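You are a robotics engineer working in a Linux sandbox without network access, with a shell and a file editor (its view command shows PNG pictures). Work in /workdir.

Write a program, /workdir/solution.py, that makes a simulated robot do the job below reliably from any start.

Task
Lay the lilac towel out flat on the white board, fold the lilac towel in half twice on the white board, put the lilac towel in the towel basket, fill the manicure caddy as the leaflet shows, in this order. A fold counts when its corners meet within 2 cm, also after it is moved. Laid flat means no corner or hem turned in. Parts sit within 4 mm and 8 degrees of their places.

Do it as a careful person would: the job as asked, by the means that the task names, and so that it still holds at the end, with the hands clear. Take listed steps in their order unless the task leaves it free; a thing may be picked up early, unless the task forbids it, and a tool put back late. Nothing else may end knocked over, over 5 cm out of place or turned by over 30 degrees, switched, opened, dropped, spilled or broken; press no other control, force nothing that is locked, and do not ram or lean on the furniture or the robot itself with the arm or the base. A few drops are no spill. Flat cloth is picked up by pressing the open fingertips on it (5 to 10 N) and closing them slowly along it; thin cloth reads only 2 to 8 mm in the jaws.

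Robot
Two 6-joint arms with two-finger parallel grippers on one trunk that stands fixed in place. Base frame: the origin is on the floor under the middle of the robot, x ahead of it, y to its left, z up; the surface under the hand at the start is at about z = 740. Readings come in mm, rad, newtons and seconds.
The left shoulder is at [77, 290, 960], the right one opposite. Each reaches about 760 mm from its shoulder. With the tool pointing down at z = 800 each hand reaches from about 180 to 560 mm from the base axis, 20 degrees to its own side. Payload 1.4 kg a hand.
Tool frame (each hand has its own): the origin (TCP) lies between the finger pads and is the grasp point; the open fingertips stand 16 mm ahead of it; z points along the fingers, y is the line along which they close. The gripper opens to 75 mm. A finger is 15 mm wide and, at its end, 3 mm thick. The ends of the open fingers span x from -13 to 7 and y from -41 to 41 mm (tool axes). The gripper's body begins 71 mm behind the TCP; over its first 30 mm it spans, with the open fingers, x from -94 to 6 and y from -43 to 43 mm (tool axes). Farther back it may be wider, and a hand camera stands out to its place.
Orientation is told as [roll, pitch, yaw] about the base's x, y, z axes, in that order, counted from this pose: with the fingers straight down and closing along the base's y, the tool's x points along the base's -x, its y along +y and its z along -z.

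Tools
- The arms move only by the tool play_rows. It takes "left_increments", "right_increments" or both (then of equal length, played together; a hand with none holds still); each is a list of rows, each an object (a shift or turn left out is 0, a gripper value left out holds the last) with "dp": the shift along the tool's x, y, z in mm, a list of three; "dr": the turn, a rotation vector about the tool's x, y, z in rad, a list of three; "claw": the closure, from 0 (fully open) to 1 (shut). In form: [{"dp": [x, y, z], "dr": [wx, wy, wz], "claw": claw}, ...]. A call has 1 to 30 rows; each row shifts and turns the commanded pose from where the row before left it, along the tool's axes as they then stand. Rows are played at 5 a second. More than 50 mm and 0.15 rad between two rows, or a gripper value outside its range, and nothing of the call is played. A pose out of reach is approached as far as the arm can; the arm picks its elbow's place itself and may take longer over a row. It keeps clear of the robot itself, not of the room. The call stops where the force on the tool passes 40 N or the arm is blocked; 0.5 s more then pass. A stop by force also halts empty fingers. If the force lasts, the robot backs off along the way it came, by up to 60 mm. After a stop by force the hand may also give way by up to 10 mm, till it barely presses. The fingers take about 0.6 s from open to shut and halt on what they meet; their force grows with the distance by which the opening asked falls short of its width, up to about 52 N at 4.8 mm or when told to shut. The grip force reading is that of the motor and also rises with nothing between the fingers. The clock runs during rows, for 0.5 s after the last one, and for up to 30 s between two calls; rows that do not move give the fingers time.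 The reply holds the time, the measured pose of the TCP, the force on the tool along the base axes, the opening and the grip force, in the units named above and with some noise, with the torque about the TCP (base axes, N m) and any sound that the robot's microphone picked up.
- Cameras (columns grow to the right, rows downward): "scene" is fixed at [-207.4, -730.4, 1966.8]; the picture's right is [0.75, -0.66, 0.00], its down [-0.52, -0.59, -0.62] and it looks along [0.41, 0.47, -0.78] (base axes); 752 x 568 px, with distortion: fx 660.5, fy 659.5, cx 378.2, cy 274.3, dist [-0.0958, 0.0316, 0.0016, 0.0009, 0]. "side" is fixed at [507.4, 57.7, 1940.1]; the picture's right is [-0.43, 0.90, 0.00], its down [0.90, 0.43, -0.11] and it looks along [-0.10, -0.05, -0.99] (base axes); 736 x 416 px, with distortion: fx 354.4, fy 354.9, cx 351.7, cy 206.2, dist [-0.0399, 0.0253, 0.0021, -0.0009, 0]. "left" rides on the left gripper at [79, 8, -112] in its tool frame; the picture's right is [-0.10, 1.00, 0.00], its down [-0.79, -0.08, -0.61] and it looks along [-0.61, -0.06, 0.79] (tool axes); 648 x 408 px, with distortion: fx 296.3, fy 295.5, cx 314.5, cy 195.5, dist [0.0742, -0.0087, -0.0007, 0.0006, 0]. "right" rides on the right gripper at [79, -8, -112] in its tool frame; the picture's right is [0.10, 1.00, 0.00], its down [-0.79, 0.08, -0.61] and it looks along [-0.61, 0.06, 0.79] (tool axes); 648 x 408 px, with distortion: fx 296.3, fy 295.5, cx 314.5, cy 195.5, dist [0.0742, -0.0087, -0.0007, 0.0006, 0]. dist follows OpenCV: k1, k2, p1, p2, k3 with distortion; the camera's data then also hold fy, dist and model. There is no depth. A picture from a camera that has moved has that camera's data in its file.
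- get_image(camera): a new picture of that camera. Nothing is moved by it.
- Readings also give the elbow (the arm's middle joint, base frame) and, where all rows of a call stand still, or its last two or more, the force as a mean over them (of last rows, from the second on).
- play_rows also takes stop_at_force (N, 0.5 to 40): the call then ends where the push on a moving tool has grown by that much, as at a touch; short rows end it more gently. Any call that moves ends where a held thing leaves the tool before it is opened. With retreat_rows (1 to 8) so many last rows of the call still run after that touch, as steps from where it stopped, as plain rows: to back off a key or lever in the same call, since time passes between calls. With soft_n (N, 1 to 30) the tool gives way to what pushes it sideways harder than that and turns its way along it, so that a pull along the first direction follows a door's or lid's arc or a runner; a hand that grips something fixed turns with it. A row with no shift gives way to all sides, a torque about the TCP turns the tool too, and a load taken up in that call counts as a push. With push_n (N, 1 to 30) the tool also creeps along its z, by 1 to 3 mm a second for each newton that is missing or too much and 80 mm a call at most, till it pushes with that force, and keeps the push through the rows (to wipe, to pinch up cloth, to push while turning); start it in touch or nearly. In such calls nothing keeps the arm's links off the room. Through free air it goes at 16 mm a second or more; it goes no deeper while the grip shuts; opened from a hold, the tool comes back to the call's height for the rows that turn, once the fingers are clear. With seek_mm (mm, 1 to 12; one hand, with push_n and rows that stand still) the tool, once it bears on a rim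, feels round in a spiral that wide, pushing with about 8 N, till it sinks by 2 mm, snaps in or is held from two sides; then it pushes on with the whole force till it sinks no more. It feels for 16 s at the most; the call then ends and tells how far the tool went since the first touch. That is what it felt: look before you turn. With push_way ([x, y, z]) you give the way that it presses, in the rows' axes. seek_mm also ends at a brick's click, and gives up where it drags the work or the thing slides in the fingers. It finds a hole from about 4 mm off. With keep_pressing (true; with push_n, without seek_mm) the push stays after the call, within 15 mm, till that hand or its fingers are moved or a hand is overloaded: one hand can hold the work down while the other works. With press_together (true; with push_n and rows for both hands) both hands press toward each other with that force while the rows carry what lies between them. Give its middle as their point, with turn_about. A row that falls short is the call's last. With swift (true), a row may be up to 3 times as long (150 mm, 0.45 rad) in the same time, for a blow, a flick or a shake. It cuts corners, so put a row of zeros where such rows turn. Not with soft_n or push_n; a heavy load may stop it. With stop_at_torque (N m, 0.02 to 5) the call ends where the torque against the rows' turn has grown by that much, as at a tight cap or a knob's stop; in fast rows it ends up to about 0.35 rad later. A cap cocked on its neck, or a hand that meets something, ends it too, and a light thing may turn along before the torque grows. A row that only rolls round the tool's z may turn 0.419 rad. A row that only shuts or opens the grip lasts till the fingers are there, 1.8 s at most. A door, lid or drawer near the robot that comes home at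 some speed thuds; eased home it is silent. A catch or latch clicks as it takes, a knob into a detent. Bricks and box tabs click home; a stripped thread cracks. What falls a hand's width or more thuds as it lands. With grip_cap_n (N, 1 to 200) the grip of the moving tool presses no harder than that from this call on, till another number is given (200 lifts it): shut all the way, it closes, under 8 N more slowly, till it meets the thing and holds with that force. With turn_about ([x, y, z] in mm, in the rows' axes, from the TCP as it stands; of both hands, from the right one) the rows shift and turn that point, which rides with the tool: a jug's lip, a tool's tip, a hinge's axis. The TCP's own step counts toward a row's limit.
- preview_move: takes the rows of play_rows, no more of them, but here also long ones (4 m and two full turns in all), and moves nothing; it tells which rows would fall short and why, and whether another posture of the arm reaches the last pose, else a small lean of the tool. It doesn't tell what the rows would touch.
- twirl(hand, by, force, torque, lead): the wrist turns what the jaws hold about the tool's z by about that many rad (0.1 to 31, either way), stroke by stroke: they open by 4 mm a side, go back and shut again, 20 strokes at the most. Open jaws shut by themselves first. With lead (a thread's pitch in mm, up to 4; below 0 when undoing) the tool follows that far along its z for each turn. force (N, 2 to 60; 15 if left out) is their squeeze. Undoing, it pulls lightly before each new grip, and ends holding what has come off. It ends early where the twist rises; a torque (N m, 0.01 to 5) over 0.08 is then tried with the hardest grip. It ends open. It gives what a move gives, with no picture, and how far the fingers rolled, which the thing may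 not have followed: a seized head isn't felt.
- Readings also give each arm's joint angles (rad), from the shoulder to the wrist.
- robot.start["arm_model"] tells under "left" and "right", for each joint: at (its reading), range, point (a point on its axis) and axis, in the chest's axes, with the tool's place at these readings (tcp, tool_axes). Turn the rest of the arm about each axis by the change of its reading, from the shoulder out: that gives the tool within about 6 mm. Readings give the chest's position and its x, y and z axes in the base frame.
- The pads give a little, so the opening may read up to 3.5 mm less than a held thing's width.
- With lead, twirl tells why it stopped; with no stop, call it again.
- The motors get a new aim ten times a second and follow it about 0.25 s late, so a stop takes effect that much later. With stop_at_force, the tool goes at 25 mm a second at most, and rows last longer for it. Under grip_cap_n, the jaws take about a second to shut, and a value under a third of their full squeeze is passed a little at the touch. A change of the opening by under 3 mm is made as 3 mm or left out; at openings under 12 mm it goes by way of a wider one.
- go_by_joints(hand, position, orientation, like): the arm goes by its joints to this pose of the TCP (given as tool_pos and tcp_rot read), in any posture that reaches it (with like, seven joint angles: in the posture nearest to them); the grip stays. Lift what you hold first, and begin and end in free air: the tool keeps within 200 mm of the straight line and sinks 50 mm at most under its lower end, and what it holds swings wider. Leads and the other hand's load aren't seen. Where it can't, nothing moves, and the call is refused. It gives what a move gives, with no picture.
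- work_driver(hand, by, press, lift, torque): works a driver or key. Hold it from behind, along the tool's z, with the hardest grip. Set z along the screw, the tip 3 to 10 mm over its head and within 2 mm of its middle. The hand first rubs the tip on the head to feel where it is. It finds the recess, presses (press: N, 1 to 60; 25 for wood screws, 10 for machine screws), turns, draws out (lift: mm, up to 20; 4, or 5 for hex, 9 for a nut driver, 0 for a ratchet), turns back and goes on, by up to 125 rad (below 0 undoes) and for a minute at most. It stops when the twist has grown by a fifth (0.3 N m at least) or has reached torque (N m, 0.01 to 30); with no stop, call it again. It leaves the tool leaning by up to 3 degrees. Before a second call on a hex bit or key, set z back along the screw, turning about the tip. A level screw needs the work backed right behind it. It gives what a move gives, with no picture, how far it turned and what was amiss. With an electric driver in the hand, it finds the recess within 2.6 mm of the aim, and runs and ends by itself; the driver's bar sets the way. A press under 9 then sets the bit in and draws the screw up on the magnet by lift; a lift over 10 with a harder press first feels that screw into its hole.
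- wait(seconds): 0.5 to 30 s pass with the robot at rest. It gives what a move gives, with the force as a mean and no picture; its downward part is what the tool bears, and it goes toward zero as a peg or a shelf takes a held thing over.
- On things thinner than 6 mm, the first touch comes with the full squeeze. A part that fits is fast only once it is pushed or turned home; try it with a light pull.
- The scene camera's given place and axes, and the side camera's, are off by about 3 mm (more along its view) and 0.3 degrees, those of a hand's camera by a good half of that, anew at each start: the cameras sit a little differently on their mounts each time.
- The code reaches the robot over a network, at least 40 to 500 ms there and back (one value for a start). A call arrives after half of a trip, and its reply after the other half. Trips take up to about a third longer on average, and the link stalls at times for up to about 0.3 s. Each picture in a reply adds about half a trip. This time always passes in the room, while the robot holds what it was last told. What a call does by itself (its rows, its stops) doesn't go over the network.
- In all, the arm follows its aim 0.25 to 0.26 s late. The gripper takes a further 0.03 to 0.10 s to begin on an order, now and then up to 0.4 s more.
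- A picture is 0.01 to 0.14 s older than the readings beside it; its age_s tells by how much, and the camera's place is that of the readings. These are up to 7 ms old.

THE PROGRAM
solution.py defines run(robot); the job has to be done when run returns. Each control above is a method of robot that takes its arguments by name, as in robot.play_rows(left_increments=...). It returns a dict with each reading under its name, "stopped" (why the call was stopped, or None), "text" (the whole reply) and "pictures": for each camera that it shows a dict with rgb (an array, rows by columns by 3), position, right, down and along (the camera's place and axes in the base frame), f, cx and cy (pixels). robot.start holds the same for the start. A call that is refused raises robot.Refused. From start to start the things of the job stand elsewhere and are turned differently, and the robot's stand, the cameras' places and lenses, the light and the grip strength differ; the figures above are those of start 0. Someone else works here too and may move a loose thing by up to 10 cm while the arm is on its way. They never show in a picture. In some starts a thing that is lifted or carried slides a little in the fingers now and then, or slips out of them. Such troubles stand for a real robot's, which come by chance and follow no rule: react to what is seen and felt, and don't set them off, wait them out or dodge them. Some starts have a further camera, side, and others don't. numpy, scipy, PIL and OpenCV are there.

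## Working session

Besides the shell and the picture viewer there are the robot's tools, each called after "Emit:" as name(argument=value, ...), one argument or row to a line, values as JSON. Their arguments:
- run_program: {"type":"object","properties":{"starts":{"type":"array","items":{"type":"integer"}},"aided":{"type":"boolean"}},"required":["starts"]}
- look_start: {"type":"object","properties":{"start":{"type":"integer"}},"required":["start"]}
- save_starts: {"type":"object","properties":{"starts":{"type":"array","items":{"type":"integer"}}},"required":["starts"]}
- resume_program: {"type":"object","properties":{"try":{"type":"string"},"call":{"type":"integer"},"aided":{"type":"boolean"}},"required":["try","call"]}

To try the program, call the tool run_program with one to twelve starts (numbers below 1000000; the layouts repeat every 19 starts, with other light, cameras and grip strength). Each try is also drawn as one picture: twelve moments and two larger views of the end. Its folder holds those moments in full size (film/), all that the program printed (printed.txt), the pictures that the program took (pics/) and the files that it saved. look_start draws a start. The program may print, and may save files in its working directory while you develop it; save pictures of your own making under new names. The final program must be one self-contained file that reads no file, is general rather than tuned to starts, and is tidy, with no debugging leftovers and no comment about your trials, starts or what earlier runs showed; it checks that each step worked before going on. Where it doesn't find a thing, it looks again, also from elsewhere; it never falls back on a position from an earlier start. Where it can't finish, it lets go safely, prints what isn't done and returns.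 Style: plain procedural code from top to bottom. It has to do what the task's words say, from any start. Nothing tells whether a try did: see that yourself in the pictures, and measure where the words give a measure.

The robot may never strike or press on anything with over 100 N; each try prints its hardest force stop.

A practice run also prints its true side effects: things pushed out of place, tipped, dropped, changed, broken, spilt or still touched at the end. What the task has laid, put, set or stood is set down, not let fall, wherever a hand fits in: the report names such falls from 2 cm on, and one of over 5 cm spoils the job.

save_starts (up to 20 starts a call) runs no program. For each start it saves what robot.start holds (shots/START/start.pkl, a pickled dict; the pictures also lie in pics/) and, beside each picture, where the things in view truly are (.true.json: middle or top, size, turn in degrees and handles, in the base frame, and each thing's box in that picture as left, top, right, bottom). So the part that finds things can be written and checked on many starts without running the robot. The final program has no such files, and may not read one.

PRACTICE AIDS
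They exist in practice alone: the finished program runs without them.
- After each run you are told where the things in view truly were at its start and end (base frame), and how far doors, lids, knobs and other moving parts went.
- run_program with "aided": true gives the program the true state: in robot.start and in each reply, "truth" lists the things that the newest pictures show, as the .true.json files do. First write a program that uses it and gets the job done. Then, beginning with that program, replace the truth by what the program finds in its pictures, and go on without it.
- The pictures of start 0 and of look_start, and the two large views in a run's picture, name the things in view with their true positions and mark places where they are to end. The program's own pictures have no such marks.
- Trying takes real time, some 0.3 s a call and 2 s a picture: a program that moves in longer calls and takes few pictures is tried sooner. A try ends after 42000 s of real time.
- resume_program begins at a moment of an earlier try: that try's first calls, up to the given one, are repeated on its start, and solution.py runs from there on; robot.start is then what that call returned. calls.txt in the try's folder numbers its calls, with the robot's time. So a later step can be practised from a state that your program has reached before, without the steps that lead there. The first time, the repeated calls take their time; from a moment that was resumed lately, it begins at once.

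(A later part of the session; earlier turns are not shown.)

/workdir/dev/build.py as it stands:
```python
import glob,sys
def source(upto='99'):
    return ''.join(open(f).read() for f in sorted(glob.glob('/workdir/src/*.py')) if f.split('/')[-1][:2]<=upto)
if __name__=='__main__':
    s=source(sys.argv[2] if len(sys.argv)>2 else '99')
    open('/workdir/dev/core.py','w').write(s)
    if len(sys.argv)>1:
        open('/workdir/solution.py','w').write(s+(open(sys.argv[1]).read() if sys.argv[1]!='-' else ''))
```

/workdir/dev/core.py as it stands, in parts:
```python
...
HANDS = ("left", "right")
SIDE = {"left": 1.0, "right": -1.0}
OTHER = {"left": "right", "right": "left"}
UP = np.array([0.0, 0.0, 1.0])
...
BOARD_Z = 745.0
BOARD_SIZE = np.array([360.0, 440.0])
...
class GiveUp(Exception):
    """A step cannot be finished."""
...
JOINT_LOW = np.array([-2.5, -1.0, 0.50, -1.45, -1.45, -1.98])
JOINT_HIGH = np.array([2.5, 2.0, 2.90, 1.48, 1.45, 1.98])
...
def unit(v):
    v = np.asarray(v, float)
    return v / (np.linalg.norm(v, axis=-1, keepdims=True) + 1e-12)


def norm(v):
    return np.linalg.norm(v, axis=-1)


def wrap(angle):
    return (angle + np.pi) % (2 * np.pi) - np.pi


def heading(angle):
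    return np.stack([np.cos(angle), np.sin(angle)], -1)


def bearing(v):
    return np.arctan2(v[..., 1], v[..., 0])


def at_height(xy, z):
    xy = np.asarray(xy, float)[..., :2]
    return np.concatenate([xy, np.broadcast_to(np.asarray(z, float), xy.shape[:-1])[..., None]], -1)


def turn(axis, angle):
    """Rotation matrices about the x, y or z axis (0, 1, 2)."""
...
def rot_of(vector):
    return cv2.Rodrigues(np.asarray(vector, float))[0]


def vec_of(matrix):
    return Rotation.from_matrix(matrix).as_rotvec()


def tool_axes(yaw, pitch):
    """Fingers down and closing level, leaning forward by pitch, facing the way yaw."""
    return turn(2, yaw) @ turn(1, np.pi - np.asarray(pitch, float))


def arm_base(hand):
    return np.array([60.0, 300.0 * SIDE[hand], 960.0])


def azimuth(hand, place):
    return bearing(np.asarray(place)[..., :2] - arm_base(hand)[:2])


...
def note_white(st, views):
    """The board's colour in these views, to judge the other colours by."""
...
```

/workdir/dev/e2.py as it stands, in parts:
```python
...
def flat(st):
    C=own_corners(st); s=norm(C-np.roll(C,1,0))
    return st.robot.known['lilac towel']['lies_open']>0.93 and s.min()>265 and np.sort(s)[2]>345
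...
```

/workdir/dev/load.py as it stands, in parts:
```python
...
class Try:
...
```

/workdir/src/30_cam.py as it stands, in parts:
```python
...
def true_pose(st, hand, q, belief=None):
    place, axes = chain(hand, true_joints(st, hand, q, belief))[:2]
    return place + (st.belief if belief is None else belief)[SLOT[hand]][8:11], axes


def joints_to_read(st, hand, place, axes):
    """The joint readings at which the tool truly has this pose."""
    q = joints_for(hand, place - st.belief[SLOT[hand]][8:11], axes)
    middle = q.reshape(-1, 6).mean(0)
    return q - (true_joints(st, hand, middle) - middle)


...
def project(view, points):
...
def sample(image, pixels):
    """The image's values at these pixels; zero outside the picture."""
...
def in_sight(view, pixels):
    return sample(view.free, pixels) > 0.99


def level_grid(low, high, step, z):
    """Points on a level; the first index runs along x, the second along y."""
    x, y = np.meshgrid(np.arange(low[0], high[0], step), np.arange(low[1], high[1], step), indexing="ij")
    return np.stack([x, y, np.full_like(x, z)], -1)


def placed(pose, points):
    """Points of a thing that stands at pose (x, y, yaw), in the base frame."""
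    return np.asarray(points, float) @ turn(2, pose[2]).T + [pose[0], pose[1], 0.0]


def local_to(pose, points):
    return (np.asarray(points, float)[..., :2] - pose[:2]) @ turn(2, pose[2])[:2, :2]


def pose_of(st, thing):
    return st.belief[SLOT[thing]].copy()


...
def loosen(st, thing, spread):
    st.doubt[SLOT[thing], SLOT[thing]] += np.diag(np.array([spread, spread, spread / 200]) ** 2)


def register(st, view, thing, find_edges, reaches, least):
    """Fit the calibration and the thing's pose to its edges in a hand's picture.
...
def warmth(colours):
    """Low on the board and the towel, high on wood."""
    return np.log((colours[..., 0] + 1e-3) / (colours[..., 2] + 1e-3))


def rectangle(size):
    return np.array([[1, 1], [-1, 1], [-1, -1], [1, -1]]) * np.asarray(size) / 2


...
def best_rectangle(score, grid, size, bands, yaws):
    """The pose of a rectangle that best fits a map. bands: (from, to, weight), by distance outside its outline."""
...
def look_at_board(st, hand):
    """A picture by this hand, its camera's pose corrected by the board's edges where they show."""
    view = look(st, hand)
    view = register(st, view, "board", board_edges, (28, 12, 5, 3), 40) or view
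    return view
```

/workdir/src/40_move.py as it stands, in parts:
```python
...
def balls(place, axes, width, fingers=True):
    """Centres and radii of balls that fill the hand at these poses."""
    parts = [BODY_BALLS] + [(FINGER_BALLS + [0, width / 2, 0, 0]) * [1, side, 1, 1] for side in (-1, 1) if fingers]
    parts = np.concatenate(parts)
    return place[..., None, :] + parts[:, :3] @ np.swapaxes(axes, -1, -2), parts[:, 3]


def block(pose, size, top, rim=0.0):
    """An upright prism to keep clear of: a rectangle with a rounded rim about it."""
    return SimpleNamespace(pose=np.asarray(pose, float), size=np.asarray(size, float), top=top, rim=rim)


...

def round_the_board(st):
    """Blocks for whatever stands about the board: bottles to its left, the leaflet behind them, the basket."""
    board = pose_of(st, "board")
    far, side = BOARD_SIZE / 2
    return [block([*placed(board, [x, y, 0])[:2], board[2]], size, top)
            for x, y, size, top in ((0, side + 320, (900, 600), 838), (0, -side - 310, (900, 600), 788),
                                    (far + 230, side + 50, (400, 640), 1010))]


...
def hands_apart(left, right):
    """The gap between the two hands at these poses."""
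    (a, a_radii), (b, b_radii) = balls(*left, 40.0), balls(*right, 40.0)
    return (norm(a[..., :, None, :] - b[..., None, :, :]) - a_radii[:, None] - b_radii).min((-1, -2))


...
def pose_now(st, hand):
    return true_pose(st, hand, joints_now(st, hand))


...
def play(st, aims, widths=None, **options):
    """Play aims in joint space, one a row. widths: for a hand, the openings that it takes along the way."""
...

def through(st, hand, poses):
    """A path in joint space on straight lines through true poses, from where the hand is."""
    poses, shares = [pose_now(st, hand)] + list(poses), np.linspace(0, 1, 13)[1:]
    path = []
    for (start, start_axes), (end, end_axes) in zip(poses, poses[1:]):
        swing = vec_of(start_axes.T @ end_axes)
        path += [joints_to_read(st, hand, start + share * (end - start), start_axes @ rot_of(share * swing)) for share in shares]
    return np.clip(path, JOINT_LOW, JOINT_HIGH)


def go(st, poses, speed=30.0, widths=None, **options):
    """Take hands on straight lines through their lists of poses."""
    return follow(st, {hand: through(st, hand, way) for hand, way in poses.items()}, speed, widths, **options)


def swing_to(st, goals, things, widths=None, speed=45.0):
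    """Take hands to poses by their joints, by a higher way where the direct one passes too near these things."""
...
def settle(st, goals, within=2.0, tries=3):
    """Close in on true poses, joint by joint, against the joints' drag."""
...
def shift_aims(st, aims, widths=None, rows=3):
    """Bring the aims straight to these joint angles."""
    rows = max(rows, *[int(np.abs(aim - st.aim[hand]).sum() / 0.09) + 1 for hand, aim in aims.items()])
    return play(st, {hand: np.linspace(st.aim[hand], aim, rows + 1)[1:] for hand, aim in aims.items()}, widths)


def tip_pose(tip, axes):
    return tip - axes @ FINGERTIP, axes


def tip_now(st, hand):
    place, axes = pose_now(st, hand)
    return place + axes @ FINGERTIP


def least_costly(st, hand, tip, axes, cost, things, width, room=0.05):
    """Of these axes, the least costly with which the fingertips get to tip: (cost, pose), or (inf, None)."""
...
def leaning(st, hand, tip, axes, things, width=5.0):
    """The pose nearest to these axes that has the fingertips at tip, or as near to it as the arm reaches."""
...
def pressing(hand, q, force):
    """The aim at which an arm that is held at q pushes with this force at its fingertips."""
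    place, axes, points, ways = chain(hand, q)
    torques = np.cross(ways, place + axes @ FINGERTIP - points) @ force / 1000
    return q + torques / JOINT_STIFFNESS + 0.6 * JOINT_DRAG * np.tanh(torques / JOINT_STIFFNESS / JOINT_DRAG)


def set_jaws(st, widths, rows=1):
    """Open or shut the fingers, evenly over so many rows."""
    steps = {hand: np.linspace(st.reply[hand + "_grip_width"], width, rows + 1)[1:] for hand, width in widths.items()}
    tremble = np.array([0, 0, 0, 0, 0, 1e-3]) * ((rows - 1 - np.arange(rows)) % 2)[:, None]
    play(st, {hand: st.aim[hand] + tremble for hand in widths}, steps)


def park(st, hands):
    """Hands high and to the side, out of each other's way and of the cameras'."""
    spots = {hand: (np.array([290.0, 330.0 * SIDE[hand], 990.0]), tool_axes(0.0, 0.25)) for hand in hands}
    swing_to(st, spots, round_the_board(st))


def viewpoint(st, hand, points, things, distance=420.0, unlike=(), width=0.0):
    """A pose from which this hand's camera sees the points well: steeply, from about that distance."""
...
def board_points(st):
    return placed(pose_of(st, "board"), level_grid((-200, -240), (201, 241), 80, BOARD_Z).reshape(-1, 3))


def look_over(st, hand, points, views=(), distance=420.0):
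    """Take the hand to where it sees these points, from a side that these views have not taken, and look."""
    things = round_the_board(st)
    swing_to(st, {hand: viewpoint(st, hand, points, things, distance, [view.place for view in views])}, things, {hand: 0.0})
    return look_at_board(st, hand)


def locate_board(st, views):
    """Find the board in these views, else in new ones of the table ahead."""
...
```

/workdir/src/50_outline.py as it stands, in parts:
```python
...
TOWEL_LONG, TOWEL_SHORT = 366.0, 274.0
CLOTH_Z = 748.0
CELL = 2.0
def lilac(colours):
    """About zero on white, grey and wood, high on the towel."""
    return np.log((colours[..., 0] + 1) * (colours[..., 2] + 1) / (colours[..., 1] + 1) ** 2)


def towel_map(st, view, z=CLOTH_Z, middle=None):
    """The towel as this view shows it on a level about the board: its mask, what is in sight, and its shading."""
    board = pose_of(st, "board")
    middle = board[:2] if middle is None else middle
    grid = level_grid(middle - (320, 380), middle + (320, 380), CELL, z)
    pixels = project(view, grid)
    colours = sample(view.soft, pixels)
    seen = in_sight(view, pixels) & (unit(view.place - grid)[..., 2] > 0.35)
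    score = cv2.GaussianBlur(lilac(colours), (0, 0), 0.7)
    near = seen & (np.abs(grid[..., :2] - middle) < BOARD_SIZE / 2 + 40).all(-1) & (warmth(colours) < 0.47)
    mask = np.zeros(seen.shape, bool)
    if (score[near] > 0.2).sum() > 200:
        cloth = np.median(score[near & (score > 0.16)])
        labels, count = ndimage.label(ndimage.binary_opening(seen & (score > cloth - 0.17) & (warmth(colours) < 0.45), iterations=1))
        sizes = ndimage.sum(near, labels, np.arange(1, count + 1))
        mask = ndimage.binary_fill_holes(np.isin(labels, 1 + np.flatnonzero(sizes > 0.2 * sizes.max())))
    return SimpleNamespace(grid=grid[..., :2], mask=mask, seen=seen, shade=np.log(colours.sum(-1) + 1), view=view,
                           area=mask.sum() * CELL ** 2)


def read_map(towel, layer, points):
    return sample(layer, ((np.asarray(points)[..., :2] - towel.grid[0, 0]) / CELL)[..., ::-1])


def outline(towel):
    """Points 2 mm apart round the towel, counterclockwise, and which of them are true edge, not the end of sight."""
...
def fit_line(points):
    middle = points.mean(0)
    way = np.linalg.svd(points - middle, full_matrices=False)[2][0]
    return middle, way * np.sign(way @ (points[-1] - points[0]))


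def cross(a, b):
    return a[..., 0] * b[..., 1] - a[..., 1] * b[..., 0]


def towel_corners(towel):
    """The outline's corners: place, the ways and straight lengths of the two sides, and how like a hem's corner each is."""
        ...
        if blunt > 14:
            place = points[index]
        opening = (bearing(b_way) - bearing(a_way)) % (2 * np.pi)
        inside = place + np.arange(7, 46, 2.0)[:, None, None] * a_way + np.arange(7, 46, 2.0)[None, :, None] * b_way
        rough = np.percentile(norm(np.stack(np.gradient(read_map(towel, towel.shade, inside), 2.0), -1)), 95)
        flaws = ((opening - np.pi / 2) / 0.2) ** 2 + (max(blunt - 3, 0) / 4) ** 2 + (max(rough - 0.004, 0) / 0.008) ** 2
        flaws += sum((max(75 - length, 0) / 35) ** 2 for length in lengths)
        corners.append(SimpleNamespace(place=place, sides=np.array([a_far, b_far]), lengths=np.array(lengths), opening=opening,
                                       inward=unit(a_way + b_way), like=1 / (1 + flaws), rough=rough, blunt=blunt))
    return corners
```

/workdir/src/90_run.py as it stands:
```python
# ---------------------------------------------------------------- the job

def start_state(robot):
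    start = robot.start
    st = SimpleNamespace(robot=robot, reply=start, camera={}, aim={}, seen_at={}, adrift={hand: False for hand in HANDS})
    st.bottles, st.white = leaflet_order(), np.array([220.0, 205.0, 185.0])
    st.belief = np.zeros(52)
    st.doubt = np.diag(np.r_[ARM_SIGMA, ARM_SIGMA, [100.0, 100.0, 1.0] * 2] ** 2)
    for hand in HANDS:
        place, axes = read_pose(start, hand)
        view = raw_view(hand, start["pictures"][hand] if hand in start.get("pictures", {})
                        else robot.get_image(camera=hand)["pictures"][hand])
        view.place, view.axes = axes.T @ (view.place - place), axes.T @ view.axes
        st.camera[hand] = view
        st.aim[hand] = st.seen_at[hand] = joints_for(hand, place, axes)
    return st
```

View /tmp/m.png

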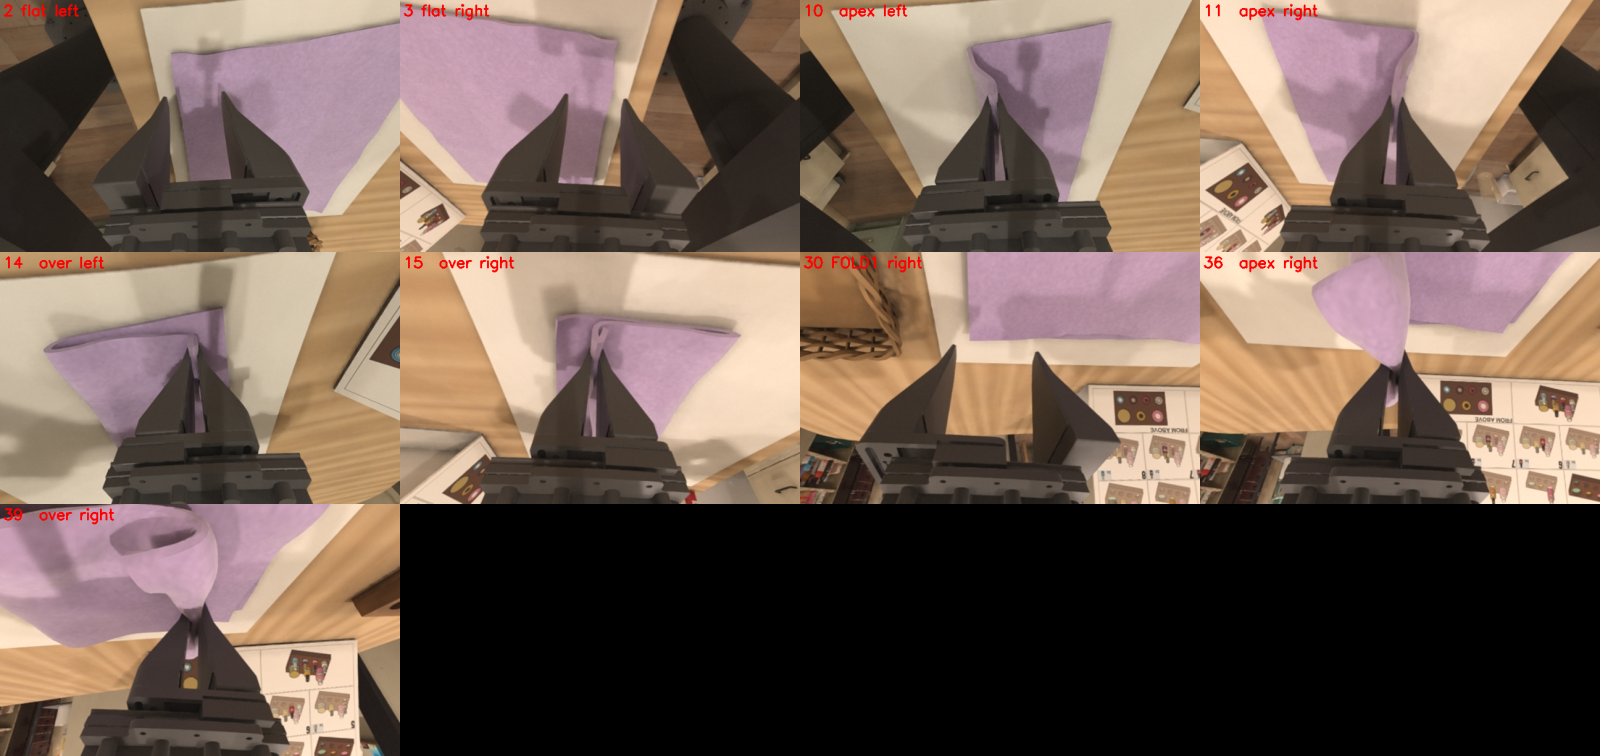

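```bash
cd /workdir; python3 - <<'EOF'
p='/workdir/src/40_move.py'
s=open(p).read()
a=s.index('def through('); b=s.index('def go(')
s=s[:a]+'''def through(st, hand, poses):
    """A path in joint space on straight lines through true poses, from where the hand is."""
    poses, shares = [pose_now(st, hand)] + list(poses), np.linspace(0, 1, 13)[1:]
    path = []
    for (start, start_axes), (end, end_axes) in zip(poses, poses[1:]):
        first, last = joints_to_read(st, hand, start, start_axes), joints_to_read(st, hand, end, end_axes)
        swing = vec_of(start_axes.T @ end_axes)
        for share in shares:
            axes = start_axes @ rot_of(share * swing) if norm(swing) < 0.5 else true_pose(st, hand, first + share * (last - first))[1]
            path.append(joints_to_read(st, hand, start + share * (end - start), axes))
    return np.clip(path, JOINT_LOW, JOINT_HIGH)


'''+s[b:]
s=s.replace('''def round_the_board(st):
    """Blocks for whatever stands about the board: bottles to its left, the leaflet behind them, the basket."""
''','''def round_the_board(st):
    """Blocks for whatever stands about the board: bottles to its left, the leaflet behind them, last the basket."""
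''').replace('''((0, side + 320, (900, 600), 838), (0, -side - 310, (900, 600), 788),
                                    (far + 230, side + 50, (400, 640), 1010))]
''','''((0, side + 320, (900, 600), 838), (far + 230, side + 50, (400, 640), 1010),
                                    (0, -side - 310, (900, 600), 788))]


def in_the_way(st, hand):
    """The blocks about the board, and one for the other hand where that is over the board."""
    centres = balls(*pose_now(st, OTHER[hand]), 40.0)[0]
    middle = (centres.min(0) + centres.max(0)) / 2
    other = block([*middle[:2], 0], np.ptp(centres, axis=0)[:2], centres[:, 2].max() + 60, 45)
    return [other] * (OTHER[hand] in st.grips) + round_the_board(st)
''').replace('''"""The blocks about the board, and one for the other hand where that is over the board."""''','''"""The blocks about the board, and one for the other hand while that holds the towel."""''')
s=s.replace('''    """Hands high and to the side, out of each other's way and of the cameras'."""
    spots = {hand: (np.array([290.0, 330.0 * SIDE[hand], 990.0]), tool_axes(0.0, 0.25)) for hand in hands}
    swing_to(st, spots, round_the_board(st))
''','''    """Hands high and to the side, out of each other's way and of the cameras'."""
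    spots = {hand: (np.array([290.0, 330.0 * SIDE[hand], 990.0]), tool_axes(0.0, 0.25)) for hand in hands}
    spots = {hand: spot for hand, spot in spots.items() if norm(pose_now(st, hand)[0] - spot[0]) > 40}
    if spots:
        swing_to(st, spots, round_the_board(st))
''')
s=s.replace('''    things = round_the_board(st)
    swing_to(st, {hand: viewpoint(st, hand, points,''','''    things = in_the_way(st, hand)
    swing_to(st, {hand: viewpoint(st, hand, points,''')
open(p,'w').write(s)

p='/workdir/src/30_cam.py'
s=open(p).read()
s=s.replace('''    view = register(st, view, "board", board_edges, (28, 12, 5, 3), 40) or view
    return view
''','''    fitted = register(st, view, "board", board_edges, (28, 12, 5, 3), 40)
    st.board_seen = fitted is not None
    return fitted or view
''')
open(p,'w').write(s)

p='/workdir/src/50_outline.py'
s=open(p).read()
a=s.index('def towel_map'); b=s.index('def read_map')
s=s[:a]+'''def towel_map(st, view, z=CLOTH_Z):
    """The towel as this view shows it on a level about the board: its mask, what is in sight, and its shading."""
    middle = pose_of(st, "board")[:2]
    grid = level_grid(middle - (320, 600), middle + (320, 380), CELL, z)
    pixels = project(view, grid)
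    colours = sample(view.soft, pixels)
    seen = in_sight(view, pixels) & (unit(view.place - grid)[..., 2] > 0.35)
    score = cv2.GaussianBlur(lilac(colours), (0, 0), 0.7)
    cool = seen & (warmth(colours) < 0.45)
    near = cool & (np.abs(grid[..., 0] - middle[0]) < 220) & (grid[..., 1] < middle[1] + 230)
    mask = np.zeros(seen.shape, bool)
    if (score[near] > 0.2).sum() > 200:
        cloth = np.median(score[near & (score > 0.16)])
        labels, count = ndimage.label(ndimage.binary_opening(cool & (score > cloth - 0.17)))
        sizes = ndimage.sum(near, labels, np.arange(1, count + 1))
        mask = ndimage.binary_fill_holes(np.isin(labels, 1 + np.flatnonzero(sizes > 0.2 * sizes.max(initial=0))))
    return SimpleNamespace(grid=grid[..., :2], mask=mask, seen=seen, shade=np.log(colours.sum(-1) + 1), view=view,
                           area=mask.sum() * CELL ** 2)


'''+s[b:]
s=s.replace("like=1 / (1 + flaws), rough=rough, blunt=blunt))","like=1 / (1 + flaws)))")
s=s.rstrip('\n')+'''


def corner_near(towel, place, within):
    """The place of the outline's corner that is nearest to this one, or None."""
    places = [corner.place for corner in towel_corners(towel) if corner.opening > 1.0 and norm(corner.place - place) < within]
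    return min(places, key=lambda found: norm(found - place), default=None)


def see_towel(st):
    """A map of the whole towel, from further places if the first picture does not show all of it."""
    views, best, points = [], (0.0, None), board_points(st)
    for hand in ("right", "left", "right", "left"):
        park(st, [OTHER[hand]])
        loosen(st, "board", 1.0)
        view = look_over(st, hand, points, views)
        if not st.board_seen:
            locate_board(st, [view])
            park(st, [OTHER[hand]])
            view = look_over(st, hand, board_points(st))
        views.append(view)
        towel = towel_map(st, view)
        if towel.area < 12000:
            points = board_points(st) - [0, 300 * (hand == "left"), 0]
            continue
        edge, real = outline(towel)
        best = max(best, (real.mean(), towel), key=lambda item: item[0])
        if best[0] > 0.98:
            break
        points = at_height(edge.mean(0) + (edge[::8] - edge.mean(0)) * 1.3, CLOTH_Z)
    if best[1] is None:
        raise GiveUp("the towel is not to be seen")
    return best[1]


def as_rectangle(st, view, size, z):
    """The towel's corners by (far, hand), if it lies squarely on the board as a smooth rectangle of this size."""
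    towel, board = towel_map(st, view, z), pose_of(st, "board")
    edge = outline(towel)[0]
    if len(edge) < 80:
        return None
    local = local_to(board, edge)
    tips = [(local @ way).argmax() for way in rectangle((2, 2))]
    sides = [edge[np.arange(a, b + len(edge) * (b < a)) % len(edge)] for a, b in zip(tips, np.roll(tips, -1))]
    if min(map(len, sides)) < 40:
        return None
    places = []
    for before, after in zip(sides[-1:] + sides[:-1], sides):
        (a, a_way), (b, b_way) = fit_line(before[-40:-6]), fit_line(after[6:40])
        places.append(a + a_way * cross(b - a, b_way) / (cross(a_way, b_way) + 1e-9))
    places = np.array(places)
    spans = local_to(board, places) - local_to(board, np.roll(places, -1, 0))
    flaws = {"size": np.abs(norm(spans) - np.tile(size, 2)).max() / 13,
             "skew": abs(norm(places[0] - places[2]) - norm(places[1] - places[3])) / 26,
             "blunt": norm(places - edge[tips]).max() / 11,
             "bent": max(np.abs(cross(side - a, unit(b - a))).max() for side, a, b in zip(sides, places, np.roll(places, -1, 0))) / 15,
             "turned": np.abs(spans[1::2, 0]).max() / size[1] / 0.2,
             "off": (np.abs(local) / (BOARD_SIZE / 2)).max()}
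    st.flaws = flaws
    return dict(zip(((1, "left"), (0, "left"), (0, "right"), (1, "right")), places)) if max(flaws.values()) < 1 else None


'''
open(p,'w').write(s)

open('/workdir/src/60_pinch.py','w').write('''# ---------------------------------------------------------------- holding the towel

HEM_INSET, HEM_DEPTH, CORNER_DEPTH = 20.0, 36.0, 45.0


def square_to(way, toward):
    """The unit vector at right angles to way that points more to the side of toward."""
    across = unit([-way[1], way[0]])
    return across if across @ toward >= 0 else -across


def plan_pinch(st, hand, edge, inward, depth, corner=None, thick=3.0, margin=7.0):
    """How to pinch the towel at its edge, or None: the outer finger beyond the edge, the inner one depth within it.

    The flap that stands up between the fingers lies down again by itself when it is let go.
    """
    width = depth + margin
    side, pitch = [grid.ravel() for grid in np.meshgrid([-1, 1], np.arange(-4, 18) * 0.05)]
    cost, pose = least_costly(st, hand, at_height(edge + inward * (depth - margin) / 2, BOARD_Z),
                              tool_axes(bearing(inward) + side * np.pi / 2, pitch), np.abs(pitch - 0.15), in_the_way(st, hand), width, 0.07)
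    if pose is None:
        return None
    return SimpleNamespace(edge=edge, inward=inward, depth=depth, margin=margin, width=width, thick=thick, corner=corner, cost=cost,
                           axes=rot_of(np.cross(at_height(inward, 0), UP) * thick / width) @ pose[1])


def pinch_pose(grip, up, shut=0.0):
    """The pose at the pinch's beginning (shut 0) or end (1); the inner finger stays while the outer one sweeps in."""
    along = (grip.depth - grip.margin) / 2 + shut * (grip.width / 2 - 3)
    return tip_pose(at_height(grip.edge + along * grip.inward, BOARD_Z + grip.thick * (1 + shut) / 2 + up), grip.axes)


def aim_pinch(st, hand, grip):
    """Correct a pinch by a picture from above it; False if the towel is not there any more."""
    towel = towel_map(st, look_at_board(st, hand), BOARD_Z + max(grip.thick, 3.0))
    if grip.corner is not None and read_map(towel, ndimage.binary_erosion(towel.seen, iterations=12), grip.corner) > 0.9:
        corner = corner_near(towel, grip.corner, 25)
        if corner is None:
            return False
        grip.edge, grip.corner = grip.edge + corner - grip.corner, corner
    along = np.arange(-22.0, 30.0)
    strip = grip.edge + along[:, None, None] * grip.inward + np.arange(-7, 8, 2)[:, None] * square_to(grip.inward, grip.inward)
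    if read_map(towel, towel.seen, strip).min() < 0.9:
        return True
    cloth = read_map(towel, towel.mask, strip).max(1) > 0.5
    if not cloth.any():
        return False
    if not cloth[0]:
        grip.edge = grip.edge + along[cloth.argmax()] * grip.inward
    return True


def holds(st, hand):
    return st.reply[hand + "_grip_width"] > 0.8


def carry(st, ways, speed, things=None):
    """Take the hands through their lists of (fingertips, axes); False if the towel has left one of them."""
    things = round_the_board(st) if things is None else things
    arrived = go(st, {hand: [leaning(st, hand, tip, axes, things) for tip, axes in way] for hand, way in ways.items()}, speed)
    st.grips = {hand: grip for hand, grip in st.grips.items() if holds(st, hand)}
    return arrived and all(hand in st.grips for hand in ways)


def pinch(st, grips, force=7.0, high=14.0):
    """Pinch the towel and raise it a little; False unless each of these hands has got it."""
    things = in_the_way(st, next(iter(grips)))
    park(st, [hand for hand in HANDS if hand not in grips and hand not in st.grips])
    above = {hand: leaning(st, hand, at_height(grip.edge + grip.inward * grip.depth / 2, BOARD_Z + high + 60), grip.axes, things, grip.width)
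             for hand, grip in grips.items()}
    if not swing_to(st, above, things, {hand: grip.width for hand, grip in grips.items()}):
        return False
    if not all(aim_pinch(st, hand, grip) for hand, grip in grips.items()):
        return False
    go(st, {hand: [pinch_pose(grip, high)] for hand, grip in grips.items()}, 18)
    settle(st, {hand: pinch_pose(grip, high) for hand, grip in grips.items()}, 2.5, 1)
    go(st, {hand: [pinch_pose(grip, 3)] for hand, grip in grips.items()}, 8)
    pushes = {hand: [pressing(hand, joints_to_read(st, hand, *pinch_pose(grip, 1, shut)), -force * UP) for shut in (0, 1)]
              for hand, grip in grips.items()}
    shift_aims(st, {hand: push[0] for hand, push in pushes.items()})
    play(st, {hand: np.linspace(*push, 9)[1:] for hand, push in pushes.items()},
         {hand: np.linspace(grip.width, 0, 9)[1:] for hand, grip in grips.items()})
    for hand, grip in grips.items():
        grip.tip = tip_now(st, hand)
    st.grips.update(grips)
    return carry(st, {hand: [(grip.tip + 30 * UP, grip.axes)] for hand, grip in grips.items()}, 12)


def let_go(st, hands, width=40.0, way=((0, 30), (0, 80)), things=None):
    """Open the fingers and leave by a way of (outward, up) steps."""
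    things = round_the_board(st) if things is None else things
    set_jaws(st, {hand: width for hand in hands}, 3)
    poses = {}
    for hand in hands:
        tip, axes, grip = tip_now(st, hand), pose_now(st, hand)[1], st.grips.pop(hand, None)
        outward = 0.0 if grip is None else -unit(axes @ grip.axes.T @ at_height(grip.inward, 0) * [1, 1, 0])
        poses[hand] = [leaning(st, hand, tip + out * outward + up * UP, axes, things, width) for out, up in way]
    go(st, poses, 14)


def lay_back(st):
    """Lay the towel back to where it was pinched and let go of it."""
    if st.grips:
        carry(st, {hand: [((tip_now(st, hand) + grip.tip) / 2 + 30 * UP, grip.axes), (grip.tip + 10 * UP, grip.axes)]
                   for hand, grip in st.grips.items()}, 16)
    low = [hand for hand in HANDS if hand in st.grips or tip_now(st, hand)[2] < 800]
    if low:
        let_go(st, low)


''')

open('/workdir/src/62_flatten.py','w').write('''# ---------------------------------------------------------------- laying the towel out flat
#
# Held by the two corners of a long hem, the towel hangs open and can be laid down flat. Where no such two
# corners show, one hand draws the towel out over the board, which brings corners into the open.

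def rated_corners(st, towel):
    """The outline's corners, each with the chance that it is one of the towel's own."""
    corners = towel_corners(towel)
    for corner in corners:
        hinted = any(norm(corner.place - hint) < 35 for hint in st.hints) and corner.opening < 2.0
        corner.sure = max(corner.like, 0.45 * hinted, 0.12 * np.exp(-corner.opening))
        corner.luck = np.exp(st.random.normal(0, 0.04 * st.rounds))
    return corners


def plan_corner(st, hand, corner, toward):
    """The best pinch at a corner for a pull toward this way, or None; its slant is its angle from that hem."""
    hem, other = corner.sides[np.argsort(-corner.sides @ toward)]
    options = [(0.25, np.pi / 4, corner.place, corner.inward, CORNER_DEPTH)]
    if corner.like > 0.3:
        options += [(0.0, np.pi / 2, corner.place + HEM_INSET * hem, square_to(hem, other), HEM_DEPTH),
                    (0.3, 0.0, corner.place + HEM_INSET * other, square_to(other, hem), HEM_DEPTH)]
    grips = []
    for cost, slant, edge, inward, depth in options:
        grip = plan_pinch(st, hand, edge, inward, depth, corner.place if corner.like > 0.5 else None)
        if grip is not None:
            grip.cost, grip.slant, grip.sure, grip.body = grip.cost + cost, slant, corner.sure, corner.inward * corner.like
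            grips.append(grip)
    return min(grips, key=lambda grip: grip.cost, default=None)


def span_worth(span):
    """What two corners this far apart are worth: most those of a long hem, least those of a diagonal."""
    return np.interp(span, (170, 230, 285, 320, 385, 400), (0.0, 0.55, 0.6, 1.0, 1.0, 0.3))


def hem_leads(corner, place):
    """Whether a straight hem runs from this corner toward a place that is a long hem's length away."""
    way = place - corner.place
    return 345 < norm(way) < 378 and ((corner.sides @ unit(way) > 0.975) & (corner.lengths > 110)).any()


def best_pair(st, corners):
    """Pinches for both hands at two likely corners, or None."""
    best = (0.17, None)
    for left in corners:
        for right in corners:
            way = right.place - left.place
            chance = max(left.sure * right.sure, 0.6 * left.like * hem_leads(left, right.place), 0.6 * right.like * hem_leads(right, left.place))
            worth = chance * span_worth(norm(way)) * left.luck * right.luck
            if worth <= best[0] or way[1] > 0.25 * norm(way):
                continue
            grips = {"left": plan_corner(st, "left", left, way), "right": plan_corner(st, "right", right, -way)}
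            if None not in grips.values() and hands_apart(*[pinch_pose(grip, 0) for grip in grips.values()]) > 30:
                cost = 0.3 * sum(grip.cost for grip in grips.values()) + 0.15 * (1 + unit(way)[1])
                best = max(best, (worth * np.exp(-cost), grips), key=lambda item: item[0])
    return best[1]


def best_single(st, towel, corners):
    """A pinch for one hand at the likeliest corner or, where none is in reach, anywhere on the towel."""
    options = [(corner.sure * corner.luck, hand, plan_corner(st, hand, corner, corner.inward)) for corner in corners for hand in HANDS]
    inside = towel.grid[ndimage.binary_erosion(towel.mask, iterations=12)]
    for spot in st.random.permutation(inside)[:6]:
        for hand in HANDS:
            inward = heading(azimuth(hand, spot) + np.pi / 2)
            grip = plan_pinch(st, hand, spot - 20 * inward, inward, CORNER_DEPTH)
            if grip is not None:
                grip.sure = 0.0
            options.append((0.005 if st.rounds % 6 else 10.0, hand, grip))
    options = [(worth * np.exp(-0.5 * grip.cost + 0.15 * SIDE[hand]), {hand: grip}) for worth, hand, grip in options if grip is not None]
    if not options:
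        raise GiveUp("the towel is out of reach")
    return max(options, key=lambda item: item[0])[1]


def turned_to(grip, inward):
    """The pinch's axes, turned so that the cloth leaves the fingers this way."""
    return turn(2, bearing(inward) - bearing(grip.inward)) @ grip.axes


def draw_out(st, hand):
    """Let the towel hang from one hand, then trail it over the board to that hand's side, keeping hold."""
    grip, board = st.grips[hand], pose_of(st, "board")
    begin = np.array([np.clip(board[0] - 130, 250, 330), board[1] - (190 if hand == "left" else -150)])
    end = np.array([min(board[0] + 130, 610), board[1] + 190 * SIDE[hand]])
    axes, tip = turned_to(grip, begin - end), tip_now(st, hand)
    park(st, [OTHER[hand]])
    over = at_height((tip[:2] + board[:2]) / 2, max(tip[2], 1000))
    if not carry(st, {hand: [(over, grip.axes), (at_height(begin, 1190), axes)]}, 35):
        return False
    way = [(at_height(begin + share * (end - begin), z), axes) for share, z in ((0.12, 1130), (0.5, 980), (0.85, 860), (1, 815))]
    return carry(st, {hand: way}, 25)


def second_corner(st, hand):
    """With the towel drawn out by the other hand: a pinch for this one at another corner, or None."""
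    held, board = tip_now(st, OTHER[hand])[:2], pose_of(st, "board")
    points = board_points(st)
    towel = towel_map(st, look_over(st, hand, points[norm(points[:, :2] - held) > 170]))
    edge = outline(towel)[0]
    st.hints = [edge[norm(edge - held).argmax()]] if len(edge) else []
    if st.grips[OTHER[hand]].sure < 0.3:
        return None
    best = (0.05, None)
    for corner in rated_corners(st, towel):
        way = held - corner.place
        worth = corner.sure * corner.luck * span_worth(norm(way) + 45)
        grip = plan_corner(st, hand, corner, way) if worth > best[0] else None
        if grip is not None:
            best = max(best, (worth * np.exp(-0.3 * grip.cost), grip), key=lambda item: item[0])
    st.grips[OTHER[hand]].slant, st.grips[OTHER[hand]].body = np.pi / 4, np.zeros(2)
    return best[1]


def spread_out(st):
    """Lift the towel by both hands, pull its hem straight and lay it down from the board's one end to the other."""
    grips, board = dict(st.grips), pose_of(st, "board")
    tips = {hand: tip_now(st, hand) for hand in HANDS}
    way, middle = (tips["left"] - tips["right"])[:2], (tips["left"] + tips["right"])[:2] / 2
    clean = min(norm(grip.body) for grip in grips.values()) > 0.3
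    body = 1.0 if clean and cross(way, sum(grip.body for grip in grips.values())) < 0 else -1.0
    axes = {hand: turned_to(grip, body * np.sin(grip.slant) * heading(board[2]) - SIDE[hand] * np.cos(grip.slant) * heading(board[2] + np.pi / 2))
            for hand, grip in grips.items()}
    near_hem = max(258.0 - board[0], -160.0)
    aside = np.clip(30 - board[1], 0, 15)

    def ways(half, *spots):
        return {hand: [(placed(board, [x, aside + SIDE[hand] * half, z]), axes[hand]) for x, z in spots] for hand in HANDS}

    half, hang = min(norm(way) / 2, 160.0) - 15, np.clip(430.0 - board[0], -60, 60)
    swing, centre = wrap(board[2] + np.pi / 2 - bearing(way)), placed(board, [hang, aside, 0])[:2]
    lift = {hand: [(at_height(middle + share * (centre - middle) + SIDE[hand] * reach * heading(bearing(way) + share * swing), z),
                    axes[hand] if share > 0.6 else pose_now(st, hand)[1])
                   for share, reach, z in ((0, norm(way) / 2 - 10, 880), (0.35, half, 1000), (0.7, half, 1060), (1, half, 1080))] for hand in HANDS}
    if not carry(st, lift, 30):
        return False
    for half in np.arange(half + 22, 240, 12.5):
        if not carry(st, ways(half, (hang, 1080)), 10):
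            return False
        span = norm(tip_now(st, "left") - tip_now(st, "right"))
        if 2 * half - span > 14:
            break
    depth = TOWEL_LONG if span < 285 else TOWEL_SHORT if span < 370 else 220.0
    length = depth - 30
    end = near_hem + 30 if body > 0 else near_hem + min(length, TOWEL_SHORT + 10)
    spots = [(end + body * ahead, BOARD_Z + up) for ahead, up in ((length + 25, length + 60), (length + 12, length + 10),
                                                                  (0.65 * length, 0.69 * length), (0.22 * length, 0.26 * length), (0, 10))]
    if not carry(st, ways(span / 2 + 2, spots[0]), 25) or not carry(st, ways(span / 2 + 2, *spots[1:]), 20):
        return False
    st.hints = [tip_now(st, hand)[:2] + 20 * SIDE[hand] * heading(board[2] + np.pi / 2) - 20 * body * heading(board[2]) for hand in HANDS]
    return True


def open_up(st, towel):
    """One round of opening the towel; it ends with the hands empty."""
    st.rounds += 1
    corners = rated_corners(st, towel)
    grips = (st.rounds % 6 and best_pair(st, corners)) or best_single(st, towel, corners)
    if not pinch(st, grips):
        lay_back(st)
    for _ in range(3):
        if len(st.grips) == 1:
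            hand = next(iter(st.grips))
            second = draw_out(st, hand) and second_corner(st, OTHER[hand])
            if not second or not pinch(st, {OTHER[hand]: second}):
                break
        if len(st.grips) < 2 or spread_out(st):
            break
    set_down(st)


def set_down(st):
    """Lower the hands that hold the towel to the board, let go, and take all hands up."""
    low = {hand: [(at_height(tip_now(st, hand), BOARD_Z + 20), pose_now(st, hand)[1])] for hand in st.grips if tip_now(st, hand)[2] > BOARD_Z + 30}
    if low:
        carry(st, low, 20)
    hands = [hand for hand in HANDS if hand in st.grips or tip_now(st, hand)[2] < 800]
    if hands:
        let_go(st, hands)


''')

open('/workdir/src/64_fold.py','w').write('''# ---------------------------------------------------------------- folding the towel and putting it away

# Flat, halved and quartered: the sides along the board's x and y, and the height of the outline.
SHAPES = (((TOWEL_SHORT - 3, TOWEL_LONG - 2), CLOTH_Z), ((140.0, TOWEL_LONG), 753.0), ((143.0, 186.0), 762.0))
BASKET_SIZE = np.array([280.0, 240.0])
BASKET_RIM = 784.0

# In the second fold the inner ply runs ahead of the outer one; the first fold leaves it short by as much.
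PLY_LEAD = {"left": -12.0, "right": 2.0}


def arc(begin, end, axes, shares):
    """Spots on the arch over which a hem is carried from begin to end."""
    rise = 0.4 * norm((end - begin)[:2]) * np.interp(shares, (0, 0.25, 0.5, 0.8, 0.97, 1), (0, 0.68, 1, 0.55, 0.12, 0))
    return [(begin + share * (end - begin) + up * UP, axes) for share, up in zip(shares, rise)]


def fold_over(st, targets, offsets, pulls, height, z):
    """Carry the pinched hems over to where they meet the target corners, as the hands' cameras find those.

    offsets lead from each target to the fingertips' last place; pulls first draw the whole towel along.
    """
    grips = dict(st.grips)
    begins = {hand: grip.tip + at_height(pulls[hand], 0) for hand, grip in grips.items()}
    targets = {hand: targets[hand] + pulls[hand] - 8 * grip.inward for hand, grip in grips.items()}

    def arcs(*shares):
        return {hand: arc(begins[hand], at_height(targets[hand] + offsets[hand], BOARD_Z + height), grip.axes, shares)
                for hand, grip in grips.items()}

    if not carry(st, {hand: [(begins[hand] + at_height(15 * grip.inward, 50), grip.axes)] + arcs(0.3, 0.5)[hand]
                      for hand, grip in grips.items()}, 14):
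        return False
    for within, shares in ((45, (0.8, 0.95)), (14, (1.0,))):
        for hand in grips:
            found = corner_near(towel_map(st, look_at_board(st, hand), z), targets[hand], within)
            targets[hand] = targets[hand] if found is None else found
        if not carry(st, arcs(*shares), 12):
            return False
    settle(st, {hand: leaning(st, hand, *way[0], round_the_board(st)) for hand, way in arcs(1.0).items()}, 2.5, 1)
    return True


def fold_forward(st, corners):
    """Both hands lay the near hem on the far one, where they reach it well."""
    grips, hems = {}, {}
    for hand in HANDS:
        near, far = corners[0, hand], corners[1, hand]
        hems[hand] = unit(corners[0, OTHER[hand]] - near)
        grips[hand] = plan_pinch(st, hand, near + HEM_INSET * hems[hand], square_to(hems[hand], far - near), HEM_DEPTH, near)
    if None in grips.values():
        return False
    if not pinch(st, grips):
        lay_back(st)
        return True
    board = pose_of(st, "board")
    far_hem = max(500.0 - board[0], -24.0) + 8
    pull = min(far_hem - np.mean([local_to(board, corners[1, hand])[0] for hand in HANDS]), 0) * heading(board[2])
    offsets = {}
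    for hand, grip in grips.items():
        hem = unit(corners[1, OTHER[hand]] - corners[1, hand])
        offsets[hand] = ((grip.tip[:2] - grip.corner) @ hems[hand] - PLY_LEAD[hand]) * hem - HEM_DEPTH * square_to(hem, grip.inward)
    if fold_over(st, {hand: corners[1, hand] for hand in HANDS}, offsets, {hand: pull for hand in HANDS}, 16, CLOTH_Z):
        let_go(st, HANDS)
    else:
        lay_back(st)
    return True


def fold_across(st, corners):
    """The left hand lays the left end on the right one."""
    hem = unit(corners[1, "right"] - corners[1, "left"])
    end = unit(corners[0, "left"] - corners[1, "left"])
    grip = plan_pinch(st, "left", corners[1, "left"] + 55 * end, hem, 55.0, corners[1, "left"], 6.0, 9.0)
    if grip is None:
        return False
    if not pinch(st, {"left": grip}, 9.0, 25.0):
        lay_back(st)
        return True
    back = square_to(hem, end)
    offset = (grip.tip[:2] - grip.corner) @ back * back - 43 * hem
    room = BOARD_SIZE[1] / 2 - 5 - local_to(pose_of(st, "board"), grip.edge)[1]
    pull = -np.clip(norm(corners[1, "right"] + offset - arm_base("left")[:2]) - 530, 0, room + 40) * hem
    if fold_over(st, {"left": corners[1, "right"]}, {"left": offset}, {"left": pull}, 30, SHAPES[1][1]):
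        let_go(st, ["left"], 45.0, ((0, 20), (45, 40), (60, 80)))
    else:
        lay_back(st)
    return True


def basket_in(st, view):
    """The basket's pose by its dark wicker walls, or None."""
    board = pose_of(st, "board")
    grid = level_grid(board[:2] - (330, 720), board[:2] + (300, -60), 3.0, (BOARD_Z + BASKET_RIM) / 2)
    pixels = project(view, grid)
    seen, light = in_sight(view, pixels), np.log(sample(view.soft, pixels).sum(-1) + 1)
    dark = seen * np.clip((np.log(0.42 * st.white.sum()) - light) / 0.25, -1, 1)
    fit, pose = best_rectangle(dark, grid, BASKET_SIZE, ((-15, -1, 1), (10, 28, -0.5), (-50, -28, -0.5)), np.radians(np.arange(-90, 90, 3)))
    st.flaws = fit
    return pose if fit > 0.7 else None


def basket_points(pose):
    return placed(pose, level_grid((-160, -140), (161, 141), 40, BASKET_RIM).reshape(-1, 3))


def find_basket(st):
    """The basket's pose and the view that shows it; it is looked for to the right of the board."""
    park(st, ["left"])
    views = []
    for ahead, aside in ((-40, -390), (-40, -390), (60, -480), (-120, -480)):
        views.append(look_over(st, "right", basket_points([*placed(pose_of(st, "board"), [ahead, aside, 0])[:2], 0.0]), views))
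        pose = basket_in(st, views[-1])
        if pose is not None:
            return pose, views[-1]
    raise GiveUp("the towel basket is not to be seen")


def put_away(st, corners):
    """The right hand takes the folded towel by its open end, so that its corners stay together, and lays it in the basket."""
    basket = find_basket(st)[0]
    end = corners[0, "right"] - corners[1, "right"]
    inward = square_to(end, corners[1, "left"] - corners[1, "right"])
    grip = plan_pinch(st, "right", corners[1, "right"] + 0.42 * end, inward, 50.0, None, 12.0, 12.0)
    if grip is None:
        return False
    size = SHAPES[2][0][1]
    length, inward = size - grip.depth + 10, at_height(inward, 0)
    if not pinch(st, {"right": grip}, 10.0, 45.0) or not carry(st, {"right": [(grip.tip + ahead * inward + up * UP, grip.axes)
                                                                              for ahead, up in ((0.3 * length, 0.7 * length), (0.7 * length, length + 80))]}, 16):
        lay_back(st)
        return True
    things, way = round_the_board(st)[:-1], at_height(heading(basket[2]), 0)
    axes = turned_to(grip, way)
    last = at_height(basket, BOARD_Z + 24) + way * (grip.depth - size / 2 - 5)
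    spots = [(last + ahead * way + up * UP, axes) for ahead, up in ((length - 15, length + 70), (length - 15, length - 5),
                                                                  (0.6 * length, 0.7 * length), (0.2 * length, 0.3 * length), (0, 0))]
    if carry(st, {"right": spots[:1]}, 22, things) and carry(st, {"right": spots[1:]}, 12, things):
        let_go(st, ["right"], 45.0, things=things)
    else:
        lay_back(st)
    return True


def in_basket(st):
    """Whether the towel lies within the basket, still in its folded shape."""
    basket, view = find_basket(st)
    edge = outline(towel_map(st, view, SHAPES[2][1]))[0]
    if len(edge) < 80:
        return False
    size = np.sort(cv2.minAreaRect(edge.astype(np.float32))[1])
    st.flaws = size, np.abs(local_to(basket, edge)).max(0)
    return (np.abs(local_to(basket, edge)) < BASKET_SIZE / 2 - 4).all() and (np.abs(size - SHAPES[2][0]) < 22).all()


def tend_towel(st):
    """Look at the towel and take the step that its shape calls for, till it lies folded in the basket."""
    steps, reached = (fold_forward, fold_across, put_away), 0
    for _ in range(30):
        towel = see_towel(st)
        note_white(st, [towel.view])
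        for stage in range(reached, -1, -1):
            corners = as_rectangle(st, towel.view, *SHAPES[stage])
            if corners is not None and steps[stage](st, corners):
                if stage == 2 and in_basket(st):
                    return
                reached, st.rounds, st.hints = min(stage + 1, 2), 0, []
                break
        else:
            reached = 0
            open_up(st, towel)
    raise GiveUp("the towel does not get flat and folded")


''')
p='/workdir/src/90_run.py'
s=open(p).read()
s=s.replace('''    st.belief = np.zeros(52)
''','''    st.grips, st.hints, st.rounds, st.random = {}, [], 0, np.random.default_rng(0)
    st.belief = np.zeros(52)
''')
open(p,'w').write(s)
EOF
python3 dev/build.py; cat > dev/t31.py <<'EOF'
from load import *
f2=lambda d:{k:round(float(v),2) for k,v in d.items()}
def surveys(T):
    for i in T.shots:
        l=T.L[i]; c=l['kw']['camera']
        if c not in HANDS: continue
        prev=[e['r'] for e in T.L[:i] if 't' in e['r']]
        if prev and prev[-1][c+'_grip_width']<0.5 and l['r']['pictures'][c]['position'][2]>1000: yield i
if __name__=='__main__':
  for d in sorted(glob.glob('/workdir/runs/00[6-9]_start*')):
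    T=Try(d)
    for i in surveys(T):
        t=T.L[i]['truth']['lilac towel']; o=t['lies_open']; stage=0 if o>0.85 else None
        if '006' not in d: stage=1 if o>0.4 else 2
        if stage is None: continue
        v=T.view(i); T.st.flaws={}; r=as_rectangle(T.st,v,*SHAPES[stage]); C=T.corners(i)
        P=np.array(list(r.values())) if r else None
        print(d[-11:],i,o,stage,list(f2(T.st.flaws).values()),None if r is None else (norm(P-np.roll(P,-1,0)).round().tolist(),[round(norm(C[:,:2]-p).min()) for p in P]),'real %.2f'%outline(towel_map(T.st,v))[1].mean())
EOF
python3 dev/t31.py
```

```text
006_start12 100 0.98 0 [0.43, 0.16, 1.44, 1.0, 0.15, 0.91] None real 1.00
006_start12 103 0.98 0 [0.97, 0.1, 0.46, 0.45, 0.15, 0.91] ([270.0, 351.0, 271.0, 371.0], [3, 3, 3, 4]) real 1.00
006_start12 204 0.93 0 [0.61, 1.55, 0.44, 1.51, 0.22, 0.86] None real 1.00
006_start13 100 0.97 0 [0.7, 1.19, 0.66, 0.5, 0.12, 0.9] None real 1.00
006_start13 103 0.97 0 [1.2, 0.69, 0.71, 0.46, 0.1, 0.91] None real 1.00
006_start13 206 0.94 0 [3.74, 0.49, 0.63, 0.9, 0.63, 1.09] None real 1.00
006_start14 48 1.0 0 [0.73, 0.04, 0.5, 0.47, 0.16, 0.89] ([278.0, 364.0, 275.0, 374.0], [3, 6, 10, 15]) real 1.00
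006_start14 51 1.0 0 [0.73, 0.01, 0.54, 0.48, 0.1, 0.88] ([274.0, 355.0, 274.0, 370.0], [4, 5, 1, 9]) real 1.00
006_start14 155 0.96 0 [1.59, 0.61, 1.0, 1.2, 0.67, 0.95] None real 1.00
006_start15 73 0.87 0 [4.76, 0.64, 1.76, 2.4, 0.32, 0.85] None real 1.00
006_start15 76 0.87 0 [2.04, 0.21, 0.77, 2.1, 0.3, 0.86] None real 1.00
006_start15 99 0.88 0 [1.54, 0.28, 0.55, 1.09, 0.02, 0.92] None real 1.00
006_start15 102 0.88 0 [1.45, 0.41, 0.61, 1.08, 0.02, 0.93] None real 1.00
/006_start3 72 0.95 0 [1.57, 0.45, 1.06, 1.55, 0.14, 0.94] None real 1.00
/006_start3 75 0.95 0 [1.9, 0.15, 0.98, 1.45, 0.15, 0.93] None real 1.00
/006_start3 97 0.97 0 [0.71, 1.48, 0.78, 0.73, 0.15, 0.96] None real 1.00
/006_start3 100 0.97 0 [0.77, 0.3, 0.89, 0.71, 0.13, 0.96] ([261.0, 354.0, 271.0, 370.0], [1, 4, 1, 2]) real 1.00
/006_start6 94 0.97 0 [1.1, 0.21, 0.58, 0.98, 0.52, 1.06] None real 1.00
/006_start6 97 0.97 0 [0.56, 0.23, 0.4, 0.99, 0.5, 1.07] None real 0.99
007_start14 23 0.47 1 [3.86, 0.29, 1.85, 1.95, 0.6, 0.92] None real 1.00
007_start14 26 0.47 1 [2.43, 0.25, 1.39, 2.03, 0.58, 0.94] None real 1.00
007_start14 45 0.27 2 [2.32, 1.1, 1.47, 1.26, 0.79, 0.87] None real 1.00
007_start14 48 0.27 2 [1.98, 0.71, 2.04, 1.23, 0.74, 0.87] None real 1.00
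008_start14 23 0.51 1 [1.13, 0.11, 1.01, 1.03, 0.15, 0.88] None real 1.00
008_start14 26 0.51 1 [0.75, 0.09, 0.72, 0.76, 0.12, 0.89] ([139.0, 371.0, 150.0, 363.0], [10, 122, 138, 9]) real 1.00
008_start14 45 0.26 2 [1.42, 0.58, 1.17, 0.99, 0.52, 0.86] None real 1.00
008_start14 48 0.26 2 [0.9, 0.59, 1.21, 0.65, 0.25, 0.85] None real 1.00
009_start14 17 0.27 2 [3.74, 0.04, 1.01, 0.96, 0.6, 0.57] None real 1.00
```

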